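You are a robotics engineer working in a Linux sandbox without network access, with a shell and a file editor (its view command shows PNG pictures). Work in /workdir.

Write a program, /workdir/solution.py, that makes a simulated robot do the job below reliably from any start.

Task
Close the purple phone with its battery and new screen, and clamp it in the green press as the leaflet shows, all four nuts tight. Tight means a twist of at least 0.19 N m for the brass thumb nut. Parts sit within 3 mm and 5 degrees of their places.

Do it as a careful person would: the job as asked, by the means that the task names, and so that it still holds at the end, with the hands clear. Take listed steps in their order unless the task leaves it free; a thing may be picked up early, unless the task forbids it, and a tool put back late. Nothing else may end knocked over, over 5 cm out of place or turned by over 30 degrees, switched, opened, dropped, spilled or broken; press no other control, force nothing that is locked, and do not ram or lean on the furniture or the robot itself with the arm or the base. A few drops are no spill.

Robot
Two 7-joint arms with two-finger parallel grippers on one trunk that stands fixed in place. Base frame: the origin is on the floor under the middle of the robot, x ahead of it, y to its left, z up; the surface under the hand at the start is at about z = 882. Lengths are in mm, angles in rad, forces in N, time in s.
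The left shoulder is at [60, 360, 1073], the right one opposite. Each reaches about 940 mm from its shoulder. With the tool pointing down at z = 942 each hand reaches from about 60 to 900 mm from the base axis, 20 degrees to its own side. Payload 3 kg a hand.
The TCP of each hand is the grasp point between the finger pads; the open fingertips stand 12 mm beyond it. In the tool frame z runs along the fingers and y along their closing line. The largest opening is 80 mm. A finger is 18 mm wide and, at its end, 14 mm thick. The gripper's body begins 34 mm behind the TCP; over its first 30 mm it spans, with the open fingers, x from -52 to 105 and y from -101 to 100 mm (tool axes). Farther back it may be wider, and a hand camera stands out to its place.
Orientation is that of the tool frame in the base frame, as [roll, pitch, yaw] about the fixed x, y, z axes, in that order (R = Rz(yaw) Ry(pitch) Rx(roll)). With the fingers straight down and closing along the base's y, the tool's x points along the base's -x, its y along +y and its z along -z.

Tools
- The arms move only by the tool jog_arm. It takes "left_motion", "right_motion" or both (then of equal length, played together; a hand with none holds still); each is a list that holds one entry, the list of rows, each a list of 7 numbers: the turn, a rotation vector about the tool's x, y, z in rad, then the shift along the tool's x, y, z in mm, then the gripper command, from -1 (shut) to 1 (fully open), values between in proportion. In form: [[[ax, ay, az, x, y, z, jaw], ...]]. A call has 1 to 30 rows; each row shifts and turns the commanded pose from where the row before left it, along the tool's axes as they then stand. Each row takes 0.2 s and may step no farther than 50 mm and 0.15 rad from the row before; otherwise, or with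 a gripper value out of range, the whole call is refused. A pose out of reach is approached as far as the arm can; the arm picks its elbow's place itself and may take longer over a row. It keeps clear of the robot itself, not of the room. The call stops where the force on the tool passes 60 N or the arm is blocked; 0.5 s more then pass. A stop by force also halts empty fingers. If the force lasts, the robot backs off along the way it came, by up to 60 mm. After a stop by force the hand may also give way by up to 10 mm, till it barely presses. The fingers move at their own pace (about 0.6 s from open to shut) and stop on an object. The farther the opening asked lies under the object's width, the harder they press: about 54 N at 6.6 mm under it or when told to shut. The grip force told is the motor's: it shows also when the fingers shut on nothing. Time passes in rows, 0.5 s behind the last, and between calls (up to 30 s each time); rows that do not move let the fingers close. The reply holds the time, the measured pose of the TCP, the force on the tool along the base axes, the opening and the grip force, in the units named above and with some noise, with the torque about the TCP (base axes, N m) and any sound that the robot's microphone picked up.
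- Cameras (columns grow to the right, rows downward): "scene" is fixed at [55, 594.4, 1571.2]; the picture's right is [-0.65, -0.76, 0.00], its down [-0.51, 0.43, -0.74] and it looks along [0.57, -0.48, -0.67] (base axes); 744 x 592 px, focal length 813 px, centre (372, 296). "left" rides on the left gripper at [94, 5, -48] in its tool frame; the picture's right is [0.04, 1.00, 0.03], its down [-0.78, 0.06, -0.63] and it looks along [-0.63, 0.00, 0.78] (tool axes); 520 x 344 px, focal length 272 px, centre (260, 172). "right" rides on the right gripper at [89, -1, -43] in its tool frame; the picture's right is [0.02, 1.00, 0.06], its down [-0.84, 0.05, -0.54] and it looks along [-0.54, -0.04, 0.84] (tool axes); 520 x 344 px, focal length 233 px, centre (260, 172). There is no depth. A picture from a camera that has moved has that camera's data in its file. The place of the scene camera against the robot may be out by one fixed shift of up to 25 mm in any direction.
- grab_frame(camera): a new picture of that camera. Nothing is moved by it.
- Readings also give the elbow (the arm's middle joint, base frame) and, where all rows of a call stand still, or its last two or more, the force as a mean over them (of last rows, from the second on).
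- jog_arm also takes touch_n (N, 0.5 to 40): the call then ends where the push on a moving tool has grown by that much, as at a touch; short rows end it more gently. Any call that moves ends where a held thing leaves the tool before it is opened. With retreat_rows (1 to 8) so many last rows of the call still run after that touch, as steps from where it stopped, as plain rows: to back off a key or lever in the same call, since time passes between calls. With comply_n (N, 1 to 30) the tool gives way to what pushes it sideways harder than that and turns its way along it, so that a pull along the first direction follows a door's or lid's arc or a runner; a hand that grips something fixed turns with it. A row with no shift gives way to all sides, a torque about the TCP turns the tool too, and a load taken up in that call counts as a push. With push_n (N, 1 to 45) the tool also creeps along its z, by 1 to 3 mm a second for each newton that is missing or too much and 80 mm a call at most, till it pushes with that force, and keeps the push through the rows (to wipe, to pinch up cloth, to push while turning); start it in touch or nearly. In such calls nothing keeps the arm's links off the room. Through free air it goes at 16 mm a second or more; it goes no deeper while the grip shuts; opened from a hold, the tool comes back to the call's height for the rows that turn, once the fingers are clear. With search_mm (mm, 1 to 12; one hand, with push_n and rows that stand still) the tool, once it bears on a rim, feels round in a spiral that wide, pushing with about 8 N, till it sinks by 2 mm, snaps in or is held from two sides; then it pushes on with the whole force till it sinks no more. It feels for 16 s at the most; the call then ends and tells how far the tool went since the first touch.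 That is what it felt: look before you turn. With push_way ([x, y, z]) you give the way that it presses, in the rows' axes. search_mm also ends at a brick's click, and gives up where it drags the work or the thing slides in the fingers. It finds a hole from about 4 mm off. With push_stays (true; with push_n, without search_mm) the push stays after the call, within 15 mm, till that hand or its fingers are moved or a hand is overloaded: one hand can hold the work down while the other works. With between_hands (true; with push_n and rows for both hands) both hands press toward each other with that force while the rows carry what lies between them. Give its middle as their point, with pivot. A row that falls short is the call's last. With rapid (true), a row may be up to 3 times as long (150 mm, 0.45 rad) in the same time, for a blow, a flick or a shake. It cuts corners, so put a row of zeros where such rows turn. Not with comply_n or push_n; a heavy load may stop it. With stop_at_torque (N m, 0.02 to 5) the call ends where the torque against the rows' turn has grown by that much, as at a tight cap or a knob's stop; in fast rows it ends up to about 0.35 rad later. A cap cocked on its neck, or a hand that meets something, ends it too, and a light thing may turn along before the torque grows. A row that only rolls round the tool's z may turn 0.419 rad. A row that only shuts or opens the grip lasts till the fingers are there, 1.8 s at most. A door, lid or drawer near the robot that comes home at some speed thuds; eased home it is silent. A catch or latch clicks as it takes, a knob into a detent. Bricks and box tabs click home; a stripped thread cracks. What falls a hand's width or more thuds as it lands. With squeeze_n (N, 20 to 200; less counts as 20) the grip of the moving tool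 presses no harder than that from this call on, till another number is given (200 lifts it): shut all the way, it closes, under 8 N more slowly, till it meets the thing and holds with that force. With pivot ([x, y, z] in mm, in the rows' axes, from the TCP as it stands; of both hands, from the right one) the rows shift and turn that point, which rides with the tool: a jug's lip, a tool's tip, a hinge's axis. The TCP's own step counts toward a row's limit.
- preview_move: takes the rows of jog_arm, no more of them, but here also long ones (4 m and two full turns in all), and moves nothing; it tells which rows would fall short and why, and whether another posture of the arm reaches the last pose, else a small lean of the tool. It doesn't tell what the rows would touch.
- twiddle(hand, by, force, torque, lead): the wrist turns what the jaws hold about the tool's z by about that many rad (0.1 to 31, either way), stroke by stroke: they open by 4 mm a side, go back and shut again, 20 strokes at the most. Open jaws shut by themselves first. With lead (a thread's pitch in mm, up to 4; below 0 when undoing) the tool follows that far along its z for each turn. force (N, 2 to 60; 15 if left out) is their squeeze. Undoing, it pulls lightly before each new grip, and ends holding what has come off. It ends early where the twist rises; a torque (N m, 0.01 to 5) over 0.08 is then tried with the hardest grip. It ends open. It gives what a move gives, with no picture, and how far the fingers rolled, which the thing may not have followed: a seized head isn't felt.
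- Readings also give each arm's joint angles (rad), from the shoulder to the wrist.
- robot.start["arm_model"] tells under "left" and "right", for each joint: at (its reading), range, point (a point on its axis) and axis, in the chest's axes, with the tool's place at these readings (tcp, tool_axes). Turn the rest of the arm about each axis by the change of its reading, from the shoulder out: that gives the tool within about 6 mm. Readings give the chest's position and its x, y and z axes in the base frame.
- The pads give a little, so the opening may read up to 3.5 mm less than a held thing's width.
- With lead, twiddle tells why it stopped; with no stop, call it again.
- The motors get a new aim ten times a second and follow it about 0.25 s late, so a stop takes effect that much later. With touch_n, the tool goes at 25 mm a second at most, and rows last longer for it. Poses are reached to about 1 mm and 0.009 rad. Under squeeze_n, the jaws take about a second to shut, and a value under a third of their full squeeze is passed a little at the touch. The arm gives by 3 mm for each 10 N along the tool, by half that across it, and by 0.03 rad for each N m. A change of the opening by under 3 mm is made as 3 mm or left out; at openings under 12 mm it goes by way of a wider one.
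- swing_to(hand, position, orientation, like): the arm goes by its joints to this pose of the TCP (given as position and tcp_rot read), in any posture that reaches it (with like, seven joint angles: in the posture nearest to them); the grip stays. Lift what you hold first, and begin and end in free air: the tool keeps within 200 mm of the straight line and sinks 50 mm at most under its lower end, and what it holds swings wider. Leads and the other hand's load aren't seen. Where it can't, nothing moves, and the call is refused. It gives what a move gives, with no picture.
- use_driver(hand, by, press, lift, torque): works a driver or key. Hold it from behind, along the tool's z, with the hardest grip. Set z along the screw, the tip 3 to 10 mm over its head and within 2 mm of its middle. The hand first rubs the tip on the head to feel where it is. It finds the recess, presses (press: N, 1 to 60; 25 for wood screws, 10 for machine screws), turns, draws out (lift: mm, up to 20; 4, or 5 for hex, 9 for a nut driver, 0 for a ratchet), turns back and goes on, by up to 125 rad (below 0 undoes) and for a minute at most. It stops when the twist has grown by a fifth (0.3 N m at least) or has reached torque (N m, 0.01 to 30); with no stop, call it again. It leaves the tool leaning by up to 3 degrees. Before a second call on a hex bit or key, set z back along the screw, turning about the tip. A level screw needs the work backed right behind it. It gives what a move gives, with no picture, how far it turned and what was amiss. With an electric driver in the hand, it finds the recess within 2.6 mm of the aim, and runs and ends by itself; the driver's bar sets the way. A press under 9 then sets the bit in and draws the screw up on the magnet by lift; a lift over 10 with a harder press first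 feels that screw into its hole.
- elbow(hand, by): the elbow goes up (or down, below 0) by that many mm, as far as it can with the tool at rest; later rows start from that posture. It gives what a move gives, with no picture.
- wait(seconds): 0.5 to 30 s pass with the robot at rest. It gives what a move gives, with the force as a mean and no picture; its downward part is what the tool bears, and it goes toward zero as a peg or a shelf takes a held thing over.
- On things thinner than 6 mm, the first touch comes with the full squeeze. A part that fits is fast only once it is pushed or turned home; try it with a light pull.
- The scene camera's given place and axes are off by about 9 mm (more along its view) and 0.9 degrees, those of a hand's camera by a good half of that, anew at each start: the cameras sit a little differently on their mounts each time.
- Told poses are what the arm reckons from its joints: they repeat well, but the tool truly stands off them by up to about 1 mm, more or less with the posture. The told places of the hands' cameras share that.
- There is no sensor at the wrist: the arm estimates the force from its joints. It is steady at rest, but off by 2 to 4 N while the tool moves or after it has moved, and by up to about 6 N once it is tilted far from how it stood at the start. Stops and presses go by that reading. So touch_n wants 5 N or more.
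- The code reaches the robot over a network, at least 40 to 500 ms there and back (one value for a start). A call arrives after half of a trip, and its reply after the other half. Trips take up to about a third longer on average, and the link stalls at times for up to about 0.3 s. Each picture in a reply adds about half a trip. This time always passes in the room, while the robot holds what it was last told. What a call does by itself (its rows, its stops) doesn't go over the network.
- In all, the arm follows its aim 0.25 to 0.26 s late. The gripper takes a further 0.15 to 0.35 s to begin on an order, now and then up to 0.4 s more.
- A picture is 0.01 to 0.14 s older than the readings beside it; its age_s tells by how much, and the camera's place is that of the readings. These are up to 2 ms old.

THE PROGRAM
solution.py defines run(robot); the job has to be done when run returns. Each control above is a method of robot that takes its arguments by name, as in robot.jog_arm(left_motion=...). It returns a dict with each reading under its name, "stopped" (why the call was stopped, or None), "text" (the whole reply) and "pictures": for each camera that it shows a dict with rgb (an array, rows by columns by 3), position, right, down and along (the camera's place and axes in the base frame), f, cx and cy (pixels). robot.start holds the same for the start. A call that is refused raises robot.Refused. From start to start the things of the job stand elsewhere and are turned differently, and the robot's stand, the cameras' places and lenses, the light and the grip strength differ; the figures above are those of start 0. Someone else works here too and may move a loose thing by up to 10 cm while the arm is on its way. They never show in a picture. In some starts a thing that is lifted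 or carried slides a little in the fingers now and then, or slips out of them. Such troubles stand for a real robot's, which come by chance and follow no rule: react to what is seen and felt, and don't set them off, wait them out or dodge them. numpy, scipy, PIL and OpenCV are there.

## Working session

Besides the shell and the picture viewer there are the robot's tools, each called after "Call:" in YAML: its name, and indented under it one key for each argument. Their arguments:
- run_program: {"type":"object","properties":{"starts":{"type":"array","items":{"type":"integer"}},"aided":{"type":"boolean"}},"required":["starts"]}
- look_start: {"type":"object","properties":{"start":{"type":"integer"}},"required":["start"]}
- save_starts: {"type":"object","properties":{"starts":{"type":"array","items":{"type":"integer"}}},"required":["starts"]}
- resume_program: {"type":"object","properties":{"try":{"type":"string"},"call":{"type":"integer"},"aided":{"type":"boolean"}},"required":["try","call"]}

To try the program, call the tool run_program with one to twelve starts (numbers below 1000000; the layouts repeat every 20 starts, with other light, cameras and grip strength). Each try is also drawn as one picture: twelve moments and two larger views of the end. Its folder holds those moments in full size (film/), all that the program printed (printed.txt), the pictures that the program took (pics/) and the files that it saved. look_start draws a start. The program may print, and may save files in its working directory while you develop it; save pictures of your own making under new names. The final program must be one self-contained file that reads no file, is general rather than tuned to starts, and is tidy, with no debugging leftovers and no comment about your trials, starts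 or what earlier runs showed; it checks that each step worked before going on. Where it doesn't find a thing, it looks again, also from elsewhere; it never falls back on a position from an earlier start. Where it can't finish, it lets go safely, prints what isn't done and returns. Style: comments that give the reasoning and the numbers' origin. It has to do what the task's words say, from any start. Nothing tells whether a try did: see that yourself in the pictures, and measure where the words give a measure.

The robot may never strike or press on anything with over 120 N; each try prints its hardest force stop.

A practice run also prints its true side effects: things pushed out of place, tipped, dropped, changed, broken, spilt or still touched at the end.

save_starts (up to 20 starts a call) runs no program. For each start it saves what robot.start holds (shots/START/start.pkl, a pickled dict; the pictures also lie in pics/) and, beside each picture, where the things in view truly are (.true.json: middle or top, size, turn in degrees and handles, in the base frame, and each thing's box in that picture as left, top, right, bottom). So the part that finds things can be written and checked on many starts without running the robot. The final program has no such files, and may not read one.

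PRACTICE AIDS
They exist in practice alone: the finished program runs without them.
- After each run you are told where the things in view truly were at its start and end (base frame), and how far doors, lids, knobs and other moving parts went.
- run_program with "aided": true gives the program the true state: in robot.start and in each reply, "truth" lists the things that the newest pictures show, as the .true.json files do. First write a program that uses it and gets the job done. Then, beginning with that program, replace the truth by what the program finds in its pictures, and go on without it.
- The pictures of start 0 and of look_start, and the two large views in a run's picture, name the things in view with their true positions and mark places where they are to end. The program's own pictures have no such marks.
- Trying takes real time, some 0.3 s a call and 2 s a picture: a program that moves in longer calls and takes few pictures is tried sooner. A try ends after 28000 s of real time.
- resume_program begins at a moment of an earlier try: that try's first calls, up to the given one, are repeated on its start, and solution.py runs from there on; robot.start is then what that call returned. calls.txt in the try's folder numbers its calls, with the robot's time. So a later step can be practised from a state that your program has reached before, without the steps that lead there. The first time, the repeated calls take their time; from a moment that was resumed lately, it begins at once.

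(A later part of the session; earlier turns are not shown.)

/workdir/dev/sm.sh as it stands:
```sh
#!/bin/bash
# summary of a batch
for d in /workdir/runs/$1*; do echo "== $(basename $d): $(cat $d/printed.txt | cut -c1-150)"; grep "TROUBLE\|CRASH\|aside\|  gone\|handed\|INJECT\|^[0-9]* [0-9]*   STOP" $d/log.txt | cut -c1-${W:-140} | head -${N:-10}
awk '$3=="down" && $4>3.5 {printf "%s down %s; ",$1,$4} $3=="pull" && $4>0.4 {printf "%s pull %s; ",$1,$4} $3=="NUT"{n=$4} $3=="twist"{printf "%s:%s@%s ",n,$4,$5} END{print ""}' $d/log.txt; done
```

Call:
run_program:
  starts: [127,135,123,125,131,139,149,133]
  aided: true

```text
start 127: the program ran to its end; ended at 668 s after 410 calls; force stops 0; side effects: none; picture: runs/023_start127/film.png
truly, at the start (base frame, mm): green screen press middle [397.0, 99.0, 914.0], turned -6.0 degrees; red press pad middle [364.0, -127.0, 900.0], turned -3.0 degrees; open purple phone middle [390.0, 221.0, 900.0], turned 4.0 degrees; pouch battery middle [577.0, -172.0, 898.0], turned -172.0 degrees; replacement screen middle [369.0, -31.0, 898.0], turned -3.0 degrees; red press pad middle [574.0, -256.0, 899.0], turned 0.0 degrees; pressure plate middle [574.0, -12.0, 913.0], turned 76.0 degrees; nylon spacer middle [632.0, 228.0, 893.0], turned -167.0 degrees; nylon spacer middle [633.0, 181.0, 893.0], turned -78.0 degrees; nylon spacer middle [638.0, 95.0, 893.0], turned -168.0 degrees; nylon spacer middle [537.0, 120.0, 893.0], turned -16.0 degrees; brass thumb nut middle [590.0, 161.0, 896.0], turned -38.0 degrees; brass thumb nut middle [580.0, 101.0, 896.0], turned -13.0 degrees; brass thumb nut middle [560.0, 220.0, 896.0], turned 128.0 degrees; brass thumb nut middle [519.0, 165.0, 896.0], turned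 176.0 degrees; press parts mat middle [575.0, -29.0, 890.0], turned -90.0 degrees
truly, at the end (base frame, mm): green screen press middle [397.0, 99.0, 914.0], turned -7.0 degrees; pressure plate middle [396.0, 99.0, 937.0], turned -7.0 degrees; nylon spacer middle [472.0, 133.0, 932.0], turned -174.0 degrees; nylon spacer middle [320.0, 65.0, 932.0], turned -85.0 degrees; nylon spacer middle [464.0, 49.0, 932.0], turned -26.0 degrees; nylon spacer middle [331.0, 149.0, 932.0], turned 25.0 degrees; brass thumb nut middle [321.0, 65.0, 943.0], turned 168.0 degrees; brass thumb nut middle [463.0, 48.0, 943.0], turned -150.0 degrees; brass thumb nut middle [473.0, 133.0, 943.0], turned 135.0 degrees; brass thumb nut middle [331.0, 150.0, 943.0], turned 31.0 degrees; bath lid middle [523.0, -467.0, 999.0], turned to -0.0 degrees (shut 0.0, open 105.0); bath run key middle [426.0, -526.0, 936.0], slid to -0.0 (shut 0.0, open 2.0); ultrasonic cleaning bath middle [497.0, -466.0, 939.0], turned -91.0 degrees; corroded circuit board middle [345.0, -278.0, 885.0], turned 115.0 degrees; corroded circuit board middle [327.0, -217.0, 885.0], turned 90.0 degrees; phone mat middle [390.0, 221.0, 890.0], turned -86.0 degrees
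truly, parts that move: bath lid turns from 0 (shut) to 105 (open) degrees: -0 at the start, -0 to -0 on the way, -0 at the end; bath run key slides from 0 (shut) to 2 (open) mm: -0 at the start, -0 to -0 on the way, -0 at the end
The phone is closed and clamped, all four nuts are tight.

start 135: the program ran to its end; ended at 1160 s after 587 calls; force stops 0; side effects: none; picture: runs/023_start135/film.png
truly, at the start (base frame, mm): green screen press middle [430.0, -12.0, 901.0], turned -19.0 degrees; red press pad middle [374.0, -211.0, 888.0], turned -2.0 degrees; open purple phone middle [470.0, 119.0, 889.0], turned -2.0 degrees; pouch battery middle [559.0, -273.0, 887.0], turned -11.0 degrees; replacement screen middle [377.0, -123.0, 886.0], turned -2.0 degrees; red press pad middle [544.0, -354.0, 888.0], turned -11.0 degrees; pressure plate middle [585.0, -140.0, 901.0], turned -101.0 degrees; nylon spacer middle [656.0, 72.0, 882.0], turned 165.0 degrees; nylon spacer middle [676.0, 10.0, 882.0], turned -130.0 degrees; nylon spacer middle [549.0, 11.0, 882.0], turned -105.0 degrees; nylon spacer middle [579.0, -31.0, 882.0], turned 172.0 degrees; brass thumb nut middle [617.0, 28.0, 885.0], turned 79.0 degrees; brass thumb nut middle [621.0, -14.0, 885.0], turned -108.0 degrees; brass thumb nut middle [585.0, 92.0, 885.0], turned 54.0 degrees; brass thumb nut middle [566.0, 37.0, 885.0], turned -38.0 degrees; phone mat middle [470.0, 119.0, 879.0], turned -92.0 degrees
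truly, at the end (base frame, mm): green screen press middle [438.0, -9.0, 901.0], turned -46.0 degrees; red press pad middle [438.0, -9.0, 889.0], turned -45.0 degrees; open purple phone middle [438.0, -8.0, 896.0], turned -46.0 degrees; replacement screen middle [437.0, -8.0, 900.0], turned -46.0 degrees; pressure plate middle [437.0, -8.0, 923.0], turned 135.0 degrees; nylon spacer middle [362.0, 11.0, 918.0], turned 95.0 degrees; nylon spacer middle [513.0, -28.0, 918.0], turned -160.0 degrees; nylon spacer middle [419.0, 67.0, 918.0], turned 176.0 degrees; nylon spacer middle [455.0, -84.0, 918.0], turned -83.0 degrees; brass thumb nut middle [513.0, -28.0, 929.0], turned -102.0 degrees; brass thumb nut middle [456.0, -84.0, 928.0], turned 123.0 degrees; brass thumb nut middle [363.0, 11.0, 928.0], turned 76.0 degrees; brass thumb nut middle [420.0, 67.0, 928.0], turned 131.0 degrees; bath lid middle [450.0, -579.0, 988.0], turned to -0.0 degrees (shut 0.0, open 105.0); corroded circuit board middle [306.0, -374.0, 875.0], turned 124.0 degrees; corroded circuit board middle [285.0, -307.0, 875.0], turned 109.0 degrees
truly, parts that move: bath lid turns from 0 (shut) to 105 (open) degrees: -0 at the start, -0 to -0 on the way, -0 at the end
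Not done, the phone is not clamped: the nuts could not be tightened: a nut is not to be seen on its stud.

start 123: the program ran to its end; ended at 979 s after 471 calls; force stops 0; side effects: none; picture: runs/023_start123/film.png
truly, at the start (base frame, mm): green screen press middle [452.0, 94.0, 918.0], turned -3.0 degrees; red press pad middle [465.0, -119.0, 904.0], turned -4.0 degrees; open purple phone middle [497.0, 214.0, 906.0], turned 0.0 degrees; pouch battery middle [646.0, -167.0, 902.0], turned -18.0 degrees; replacement screen middle [471.0, -30.0, 903.0], turned -4.0 degrees; red press pad middle [640.0, -253.0, 903.0], turned -4.0 degrees; pressure plate middle [637.0, -24.0, 917.0], turned 100.0 degrees; nylon spacer middle [681.0, 120.0, 898.0], turned -22.0 degrees; nylon spacer middle [679.0, 166.0, 898.0], turned 125.0 degrees; nylon spacer middle [651.0, 111.0, 898.0], turned 15.0 degrees; nylon spacer middle [662.0, 224.0, 898.0], turned 10.0 degrees; brass thumb nut middle [716.0, 192.0, 901.0], turned -149.0 degrees; brass thumb nut middle [607.0, 108.0, 901.0], turned -125.0 degrees; brass thumb nut middle [615.0, 220.0, 901.0], turned -23.0 degrees; brass thumb nut middle [640.0, 156.0, 901.0], turned -51.0 degrees; phone mat middle [497.0, 214.0, 896.0], turned -90.0 degrees
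truly, at the end (base frame, mm): green screen press middle [450.0, 94.0, 918.0], turned -4.0 degrees; pressure plate middle [450.0, 94.0, 941.0], turned -4.0 degrees; nylon spacer middle [516.0, 47.0, 936.0], turned -27.0 degrees; nylon spacer middle [376.0, 57.0, 936.0], turned 121.0 degrees; nylon spacer middle [382.0, 140.0, 936.0], turned 30.0 degrees; nylon spacer middle [522.0, 131.0, 936.0], turned 6.0 degrees; brass thumb nut middle [523.0, 131.0, 947.0], turned -96.0 degrees; brass thumb nut middle [383.0, 141.0, 947.0], turned -90.0 degrees; brass thumb nut middle [377.0, 57.0, 947.0], turned -9.0 degrees; brass thumb nut middle [517.0, 47.0, 947.0], turned 28.0 degrees; bath lid middle [574.0, -471.0, 1004.0], turned to -0.0 degrees (shut 0.0, open 105.0); bath run key middle [473.0, -526.0, 941.0], slid to -0.0 (shut 0.0, open 2.0); corroded circuit board middle [394.0, -335.0, 891.0], turned -85.0 degrees; ultrasonic cleaning bath middle [548.0, -469.0, 944.0], turned -94.0 degrees; corroded circuit board middle [391.0, -243.0, 891.0], turned 86.0 degrees; phone mat middle [497.0, 214.0, 896.0], turned -90.0 degrees
truly, parts that move: bath lid turns from 0 (shut) to 105 (open) degrees: -0 at the start, -0 to -0 on the way, -0 at the end; bath run key slides from 0 (shut) to 2 (open) mm: -0 at the start, -0 to -0 on the way, -0 at the end
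The phone is closed and clamped, all four nuts are tight.

start 125: the program ran to its end; ended at 958 s after 508 calls; force stops 0; side effects: none; picture: runs/023_start125/film.png
truly, at the start (base frame, mm): green screen press middle [348.0, 184.0, 918.0], turned -4.0 degrees; red press pad middle [357.0, -33.0, 904.0], turned 6.0 degrees; open purple phone middle [345.0, 315.0, 905.0], turned 15.0 degrees; pouch battery middle [599.0, -28.0, 902.0], turned -139.0 degrees; replacement screen middle [347.0, 61.0, 902.0], turned 6.0 degrees; red press pad middle [618.0, -112.0, 903.0], turned 13.0 degrees; pressure plate middle [573.0, 103.0, 917.0], turned 96.0 degrees; nylon spacer middle [577.0, 336.0, 897.0], turned -115.0 degrees; nylon spacer middle [566.0, 291.0, 897.0], turned -87.0 degrees; nylon spacer middle [485.0, 286.0, 897.0], turned -70.0 degrees; nylon spacer middle [526.0, 341.0, 897.0], turned -30.0 degrees; brass thumb nut middle [542.0, 225.0, 900.0], turned -89.0 degrees; brass thumb nut middle [529.0, -10.0, 900.0], turned -174.0 degrees; brass thumb nut middle [469.0, 330.0, 900.0], turned -63.0 degrees; brass thumb nut middle [484.0, 217.0, 900.0], turned 100.0 degrees; screen press leaflet middle [727.0, 218.0, 1011.0], turned -77.0 degrees
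truly, at the end (base frame, mm): green screen press middle [349.0, 177.0, 918.0], turned -14.0 degrees; red press pad middle [349.0, 177.0, 905.0], turned -14.0 degrees; pressure plate middle [348.0, 177.0, 941.0], turned -14.0 degrees; nylon spacer middle [427.0, 200.0, 936.0], turned -139.0 degrees; nylon spacer middle [406.0, 119.0, 936.0], turned -111.0 degrees; nylon spacer middle [290.0, 234.0, 936.0], turned -74.0 degrees; nylon spacer middle [269.0, 153.0, 936.0], turned -44.0 degrees; brass thumb nut middle [427.0, 201.0, 946.0], turned 5.0 degrees; brass thumb nut middle [407.0, 119.0, 946.0], turned 70.0 degrees; brass thumb nut middle [270.0, 153.0, 946.0], turned -65.0 degrees; brass thumb nut middle [290.0, 235.0, 946.0], turned -46.0 degrees; bath run key middle [535.0, -403.0, 940.0], slid to -0.0 (shut 0.0, open 2.0); bath lid middle [615.0, -321.0, 1003.0], turned to -0.0 degrees (shut 0.0, open 105.0); corroded circuit board middle [379.0, -250.0, 890.0], turned 138.0 degrees; ultrasonic cleaning bath middle [589.0, -327.0, 944.0], turned -77.0 degrees; phone mat middle [345.0, 315.0, 895.0], turned -75.0 degrees
truly, parts that move: bath lid turns from 0 (shut) to 105 (open) degrees: -0 at the start, -0 to -0 on the way, -0 at the end; bath run key slides from 0 (shut) to 2 (open) mm: -0 at the start, -0 to -0 on the way, -0 at the end
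The phone is closed and clamped, all four nuts are tight.

start 131: the program ran to its end; ended at 849 s after 529 calls; force stops 0; side effects: none; picture: runs/023_start131/film.png
truly, at the start (base frame, mm): green screen press middle [434.0, 77.0, 909.0], turned 4.0 degrees; red press pad middle [449.0, -146.0, 897.0], turned -6.0 degrees; open purple phone middle [468.0, 187.0, 898.0], turned 1.0 degrees; pouch battery middle [625.0, -187.0, 894.0], turned -4.0 degrees; replacement screen middle [459.0, -57.0, 895.0], turned -6.0 degrees; red press pad middle [609.0, -272.0, 895.0], turned -8.0 degrees; pressure plate middle [635.0, -24.0, 908.0], turned -96.0 degrees; nylon spacer middle [707.0, 201.0, 890.0], turned -46.0 degrees; nylon spacer middle [682.0, 142.0, 890.0], turned -148.0 degrees; nylon spacer middle [715.0, 83.0, 890.0], turned 36.0 degrees; nylon spacer middle [593.0, 79.0, 890.0], turned -86.0 degrees; brass thumb nut middle [569.0, -166.0, 892.0], turned 4.0 degrees; brass thumb nut middle [645.0, 103.0, 892.0], turned 95.0 degrees; brass thumb nut middle [613.0, 186.0, 892.0], turned 71.0 degrees; brass thumb nut middle [608.0, 145.0, 892.0], turned 35.0 degrees; phone mat middle [468.0, 187.0, 887.0], turned -89.0 degrees
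truly, at the end (base frame, mm): green screen press middle [429.0, 74.0, 909.0], turned 0.0 degrees; pressure plate middle [428.0, 73.0, 931.0], turned 180.0 degrees; nylon spacer middle [497.0, 114.0, 926.0], turned -35.0 degrees; nylon spacer middle [496.0, 33.0, 927.0], turned -150.0 degrees; brass thumb nut middle [361.0, 33.0, 937.0], turned -172.0 degrees; brass thumb nut middle [497.0, 33.0, 937.0], turned -111.0 degrees; brass thumb nut middle [497.0, 114.0, 937.0], turned 57.0 degrees; brass thumb nut middle [361.0, 114.0, 936.0], turned -159.0 degrees; bath lid middle [557.0, -497.0, 996.0], turned to -0.0 degrees (shut 0.0, open 105.0); bath run key middle [455.0, -550.0, 933.0], slid to -0.0 (shut 0.0, open 2.0); corroded circuit board middle [395.0, -294.0, 882.0], turned 100.0 degrees; ultrasonic cleaning bath middle [531.0, -495.0, 936.0], turned -95.0 degrees; corroded circuit board middle [378.0, -238.0, 882.0], turned 98.0 degrees; phone mat middle [468.0, 187.0, 887.0], turned -89.0 degrees; screen mat middle [454.0, -100.0, 888.0], turned -96.0 degrees
truly, parts that move: bath lid turns from 0 (shut) to 105 (open) degrees: -0 at the start, -0 to -0 on the way, -0 at the end; bath run key slides from 0 (shut) to 2 (open) mm: -0 at the start, -0 to -0 on the way, -0 at the end
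The phone is closed and clamped, all four nuts are tight.

start 139: the program ran to its end; ended at 996 s after 530 calls; force stops 0; side effects: none; picture: runs/023_start139/film.png
truly, at the start (base frame, mm): green screen press middle [425.0, 247.0, 907.0], turned 3.0 degrees; red press pad middle [459.0, 11.0, 891.0], turned 13.0 degrees; open purple phone middle [356.0, 353.0, 893.0], turned 7.0 degrees; pouch battery middle [669.0, 47.0, 890.0], turned 15.0 degrees; replacement screen middle [440.0, 98.0, 890.0], turned 13.0 degrees; red press pad middle [690.0, -32.0, 891.0], turned 15.0 degrees; pressure plate middle [635.0, 177.0, 905.0], turned -75.0 degrees; nylon spacer middle [623.0, 411.0, 886.0], turned -96.0 degrees; nylon spacer middle [525.0, 414.0, 881.0], turned -14.0 degrees; nylon spacer middle [642.0, 363.0, 886.0], turned -174.0 degrees; nylon spacer middle [570.0, 392.0, 886.0], turned 160.0 degrees; brass thumb nut middle [592.0, 341.0, 889.0], turned 105.0 degrees; brass thumb nut middle [604.0, 294.0, 889.0], turned 105.0 degrees; brass thumb nut middle [538.0, 293.0, 889.0], turned 163.0 degrees; brass thumb nut middle [663.0, 309.0, 889.0], turned -12.0 degrees; phone mat middle [356.0, 353.0, 883.0], turned -83.0 degrees
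truly, at the end (base frame, mm): green screen press middle [424.0, 247.0, 907.0], turned 3.0 degrees; red press pad middle [424.0, 247.0, 894.0], turned 3.0 degrees; pressure plate middle [423.0, 247.0, 930.0], turned 2.0 degrees; nylon spacer middle [492.0, 292.0, 925.0], turned -112.0 degrees; nylon spacer middle [350.0, 285.0, 925.0], turned 48.0 degrees; nylon spacer middle [355.0, 200.0, 925.0], turned 178.0 degrees; nylon spacer middle [497.0, 208.0, 925.0], turned 159.0 degrees; brass thumb nut middle [355.0, 201.0, 935.0], turned 131.0 degrees; brass thumb nut middle [497.0, 208.0, 936.0], turned -8.0 degrees; brass thumb nut middle [351.0, 286.0, 935.0], turned 131.0 degrees; brass thumb nut middle [493.0, 293.0, 936.0], turned 37.0 degrees; bath run key middle [626.0, -353.0, 929.0], slid to -0.0 (shut 0.0, open 2.0); corroded circuit board middle [455.0, -190.0, 879.0], turned 124.0 degrees; phone mat middle [356.0, 353.0, 883.0], turned -83.0 degrees; bath lid middle [704.0, -269.0, 992.0], turned to -0.0 degrees (shut 0.0, open 105.0); ultrasonic cleaning bath middle [678.0, -276.0, 932.0], turned -76.0 degrees
truly, parts that move: bath lid turns from 0 (shut) to 105 (open) degrees: -0 at the start, -0 to -0 on the way, -0 at the end; bath run key slides from 0 (shut) to 2 (open) mm: -0 at the start, -0 to -0 on the way, -0 at the end
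The phone is closed and clamped, all four nuts are tight.

start 149: the program ran to its end; ended at 965 s after 526 calls; force stops 0; side effects: none; picture: runs/023_start149/film.png
truly, at the start (base frame, mm): green screen press middle [456.0, 121.0, 911.0], turned -14.0 degrees; red press pad middle [437.0, -104.0, 896.0], turned -16.0 degrees; open purple phone middle [493.0, 227.0, 898.0], turned -10.0 degrees; pouch battery middle [595.0, -171.0, 895.0], turned -2.0 degrees; replacement screen middle [460.0, -24.0, 895.0], turned -16.0 degrees; red press pad middle [574.0, -263.0, 896.0], turned -14.0 degrees; pressure plate middle [642.0, -43.0, 909.0], turned -107.0 degrees; nylon spacer middle [715.0, 177.0, 890.0], turned -30.0 degrees; nylon spacer middle [613.0, 109.0, 890.0], turned 37.0 degrees; nylon spacer middle [687.0, 62.0, 890.0], turned 21.0 degrees; nylon spacer middle [659.0, 188.0, 890.0], turned -75.0 degrees; brass thumb nut middle [686.0, 141.0, 893.0], turned -56.0 degrees; brass thumb nut middle [641.0, 88.0, 893.0], turned 161.0 degrees; brass thumb nut middle [605.0, 207.0, 892.0], turned -50.0 degrees; brass thumb nut middle [620.0, 149.0, 893.0], turned 20.0 degrees; phone mat middle [493.0, 227.0, 888.0], turned -100.0 degrees
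truly, at the end (base frame, mm): green screen press middle [455.0, 122.0, 911.0], turned -14.0 degrees; red press pad middle [455.0, 122.0, 898.0], turned -14.0 degrees; pressure plate middle [454.0, 122.0, 933.0], turned 166.0 degrees; nylon spacer middle [532.0, 146.0, 928.0], turned -33.0 degrees; nylon spacer middle [397.0, 178.0, 928.0], turned 84.0 degrees; nylon spacer middle [512.0, 65.0, 928.0], turned 17.0 degrees; nylon spacer middle [377.0, 98.0, 928.0], turned -80.0 degrees; brass thumb nut middle [532.0, 146.0, 939.0], turned 27.0 degrees; brass thumb nut middle [513.0, 65.0, 939.0], turned -127.0 degrees; brass thumb nut middle [397.0, 179.0, 939.0], turned 7.0 degrees; brass thumb nut middle [378.0, 98.0, 939.0], turned 66.0 degrees; bath lid middle [473.0, -467.0, 996.0], turned to -0.0 degrees (shut 0.0, open 105.0); bath run key middle [366.0, -505.0, 933.0], slid to -0.0 (shut 0.0, open 2.0); ultrasonic cleaning bath middle [448.0, -461.0, 937.0], turned -104.0 degrees; corroded circuit board middle [328.0, -293.0, 883.0], turned 38.0 degrees; corroded circuit board middle [309.0, -213.0, 883.0], turned 102.0 degrees
truly, parts that move: bath lid turns from 0 (shut) to 105 (open) degrees: -0 at the start, -0 to -0 on the way, -0 at the end; bath run key slides from 0 (shut) to 2 (open) mm: -0 at the start, -0 to -0 on the way, -0 at the end
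The phone is closed and clamped, all four nuts are tight.

start 133: the program ran to its end; ended at 743 s after 456 calls; force stops 0; side effects: none; picture: runs/023_start133/film.png
truly, at the start (base frame, mm): green screen press middle [400.0, 66.0, 903.0], turned -1.0 degrees; red press pad middle [401.0, -138.0, 890.0], turned 4.0 degrees; open purple phone middle [364.0, 190.0, 891.0], turned 4.0 degrees; pouch battery middle [583.0, -158.0, 888.0], turned -176.0 degrees; replacement screen middle [396.0, -52.0, 888.0], turned 4.0 degrees; red press pad middle [587.0, -246.0, 889.0], turned 1.0 degrees; pressure plate middle [577.0, -21.0, 903.0], turned -118.0 degrees; nylon spacer middle [634.0, 229.0, 883.0], turned -85.0 degrees; nylon spacer middle [506.0, -151.0, 878.0], turned -113.0 degrees; nylon spacer middle [609.0, 129.0, 883.0], turned -47.0 degrees; nylon spacer middle [567.0, 223.0, 883.0], turned 121.0 degrees; brass thumb nut middle [579.0, 172.0, 886.0], turned -99.0 degrees; brass thumb nut middle [582.0, 100.0, 886.0], turned -25.0 degrees; brass thumb nut middle [533.0, 204.0, 886.0], turned 2.0 degrees; brass thumb nut middle [517.0, 120.0, 886.0], turned 170.0 degrees; press parts mat middle [582.0, -18.0, 880.0], turned -89.0 degrees
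truly, at the end (base frame, mm): green screen press middle [399.0, 67.0, 903.0], turned -1.0 degrees; pressure plate middle [399.0, 68.0, 926.0], turned 179.0 degrees; nylon spacer middle [469.0, 108.0, 921.0], turned -85.0 degrees; nylon spacer middle [468.0, 25.0, 921.0], turned -123.0 degrees; nylon spacer middle [330.0, 110.0, 921.0], turned -59.0 degrees; nylon spacer middle [328.0, 27.0, 921.0], turned 118.0 degrees; brass thumb nut middle [469.0, 108.0, 932.0], turned 139.0 degrees; brass thumb nut middle [468.0, 25.0, 932.0], turned -136.0 degrees; brass thumb nut middle [328.0, 27.0, 932.0], turned -91.0 degrees; brass thumb nut middle [329.0, 110.0, 932.0], turned -67.0 degrees; bath lid middle [541.0, -469.0, 989.0], turned to -0.0 degrees (shut 0.0, open 105.0); bath run key middle [446.0, -533.0, 926.0], slid to -0.0 (shut 0.0, open 2.0); corroded circuit board middle [342.0, -335.0, 876.0], turned 38.0 degrees; ultrasonic cleaning bath middle [515.0, -470.0, 930.0], turned -89.0 degrees; corroded circuit board middle [359.0, -230.0, 876.0], turned -92.0 degrees; phone mat middle [364.0, 190.0, 881.0], turned -86.0 degrees
truly, parts that move: bath lid turns from 0 (shut) to 105 (open) degrees: -0 at the start, -0 to -0 on the way, -0 at the end; bath run key slides from 0 (shut) to 2 (open) mm: -0 at the start, -0 to -0 on the way, -0 at the end
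The phone is closed and clamped, all four nuts are tight.
```

```bash
cd /workdir; sed -i 's/\$3=="twist"{/$3=="twist" \&\& $4>0.19{/' dev/sm.sh; dev/sm.sh 023 | cut -c1-400; python dev/tq.py 023 | cut -c1-200
```

```text
== 023_start123: The phone is closed and clamped, all four nuts are tight.
1:0.22@4.99 3:0.30@4.98 0:0.40@5.11 1:0.24@5.02 1:0.43@5.03 2:0.58@5.11 3:0.32@5.00 3:0.36@5.01 3:0.53@5.02 
== 023_start125: The phone is closed and clamped, all four nuts are tight.
78 125   STOP stopped in row 22 (right hand): the held thing left the tool; the commanded pose is now the measured one
78 125 TROUBLE the right arm did not get where it was sent (stopped in row 22 (right hand): the held thing left the tool; the commanded pose
472 894 TROUBLE a nut is not to be seen on its stud
2:0.37@5.10 3:0.26@4.90 3:0.25@4.92 0:0.50@5.13 2:0.40@5.12 3:0.26@4.96 3:0.47@4.99 1:0.22@4.97 1:0.53@4.98 
== 023_start127: The phone is closed and clamped, all four nuts are tight.
76 107   STOP stopped in row 27 (right hand): the held thing left the tool; the commanded pose is now the measured one
76 107 TROUBLE the right arm did not get where it was sent (stopped in row 27 (right hand): the held thing left the tool; the commanded pose
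0:0.54@4.56 1:0.46@4.56 2:0.75@4.61 3:0.33@4.22 3:0.31@4.24 3:0.47@4.25 
== 023_start131: The phone is closed and clamped, all four nuts are tight.
377 637 TROUBLE a nut is not to be seen on its stud
489 790 TROUBLE a nut is not to be seen on its stud
0:0.73@4.56 2:0.31@4.56 2:0.21@4.58 2:0.34@4.59 3:0.32@4.58 3:0.47@4.59 1:0.30@3.69 1:0.37@3.70 1:0.22@3.71 2:0.27@4.61 2:0.28@4.63 2:0.33@4.64 0:0.63@4.57 3:0.39@4.61 1:0.26@3.74 1:0.28@3.75 2:0.28@4.65 2:0.28@4.66 2:0.36@4.67 2:0.42@4.69 1:0.31@3.77 1:0.26@3.78 1:0.29@3.79 1:0.35@3.80 1:0.46@3.82 
== 023_start133: The phone is closed and clamped, all four nuts are tight.
0:0.29@4.69 0:0.36@4.70 0:0.35@4.72 1:0.31@4.54 1:0.52@4.60 2:0.62@4.57 3:0.28@4.47 3:0.39@4.49 0:0.29@4.73 0:0.27@4.74 0:0.36@4.76 0:0.43@4.77 
== 023_start135: Not done, the phone is not clamped: the nuts could not be tightened: a nut is not to be seen on its stud.
48 74   STOP stopped in row 12 (right hand): the held thing left the tool; the commanded pose is now the measured one
141 226   aside <378.3 -212.7 901.0 h-18.6 t19.8> 0.01 TRUE 579 -31 878 h172 t0
183 296 TROUBLE the spacer is not where it was
390 695 TROUBLE a nut is not to be seen on its stud
437 832 TROUBLE a nut is not to be seen on its stud
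477 912 TROUBLE a nut is not to be seen on its stud
490 940 TROUBLE a nut is not to be seen on its stud
540 1049 TROUBLE a nut is not to be seen on its stud
584 1147 TROUBLE a nut is not to be seen on its stud
48 down 5.60; 293 pull 2.00; 301 pull 0.70; 1:0.32@4.97 1:0.28@4.98 0:0.49@5.16 1:0.26@5.00 1:0.43@5.01 2:0.27@5.45 0:0.60@5.19 2:0.45@5.55 1:0.47@5.02 2:0.41@5.56 0:0.60@5.20 1:0.57@5.04 
== 023_start139: The phone is closed and clamped, all four nuts are tight.
223 330 TROUBLE the nut does not go in
225 339   aside <460.2 11.7 906.3 h2.8 t0.1> 5.30 TRUE 592 341 882 h105 t0
210 down 4.94; 214 down 4.22; 218 down 4.26; 222 down 4.52; 3:0.32@5.07 0:0.29@5.27 0:0.23@5.28 0:0.44@5.30 1:0.25@5.46 1:0.22@5.49 2:0.31@5.11 2:0.38@5.12 2:0.44@5.14 3:0.45@5.08 0:0.85@5.31 1:0.25@5.50 1:0.41@5.55 
== 023_start149: The phone is closed and clamped, all four nuts are tight.
92 138   STOP stopped in row 8 (right hand): the held thing left the tool; the commanded pose is now the measured one
92 138 TROUBLE the right arm did not get where it was sent (stopped in row 8 (right hand): the held thing left the tool; the commanded pose 
225 342   aside <441.7 -104.3 906.8 h-13.6 t33.7> 1.85 TRUE 620 149 886 h20 t0
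1:0.25@4.89 1:0.51@4.97 2:0.24@5.10 3:0.24@4.96 0:0.60@5.11 1:0.33@4.98 1:0.49@4.99 2:0.25@5.11 2:0.33@5.14 2:0.71@5.16 3:0.27@4.99 3:0.36@5.00 3:0.30@5.01 3:0.42@5.06 
023_start123 [-2.  0. -1.] 0.22 0.16 0.30 0.40 0.24 0.43 0.58 0.32 0.36 0.53
023_start125 [  1.  -7. -10.] -0.01 0.04 0.37 0.26[-1] 0.25 0.50[-1] 0.40[-1] 0.26 0.47[-2] 0.22 0.53[-1]
023_start127 [ 0.  0. -1.] 0.01 0.54 0.46 0.75 0.33 0.31 0.47
023_start131 [-5. -3. -4.] -0.06 0.73[-1] 0.31 0.21 0.34 0.32 0.47 0.30 0.37 0.22 0.27 0.28 0.33 0.63 0.39 0.19 0.26 0.28 0.28 0.28 0.36 0.42 0.31 0.26 0.29 0.35 0.46
023_start133 [-1.  1.  0.] 0.13 0.29 0.36 0.35 0.31 0.52 0.62 0.13 0.28 0.39 0.29 0.27 0.36 0.43
023_start135 [  8.   3. -27.] 0.32[1] 0.28[-1] 0.49[-1] 0.26 0.43 0.18 0.27 0.60[-6] 0.45[-1] 0.47[-4] 0.41 0.60[-1] 0.57[-4]
023_start139 [-1.  0.  0.] 0.32 0.29 0.23 0.44 0.22 0.31 0.38 0.44 0.45 0.85 0.25 0.41
023_start149 [-1.  1.  0.] 0.25 0.51 0.24 0.60 0.33 0.49 0.25 0.33 0.71 0.17 0.27 0.36 0.30 0.17 0.42
```

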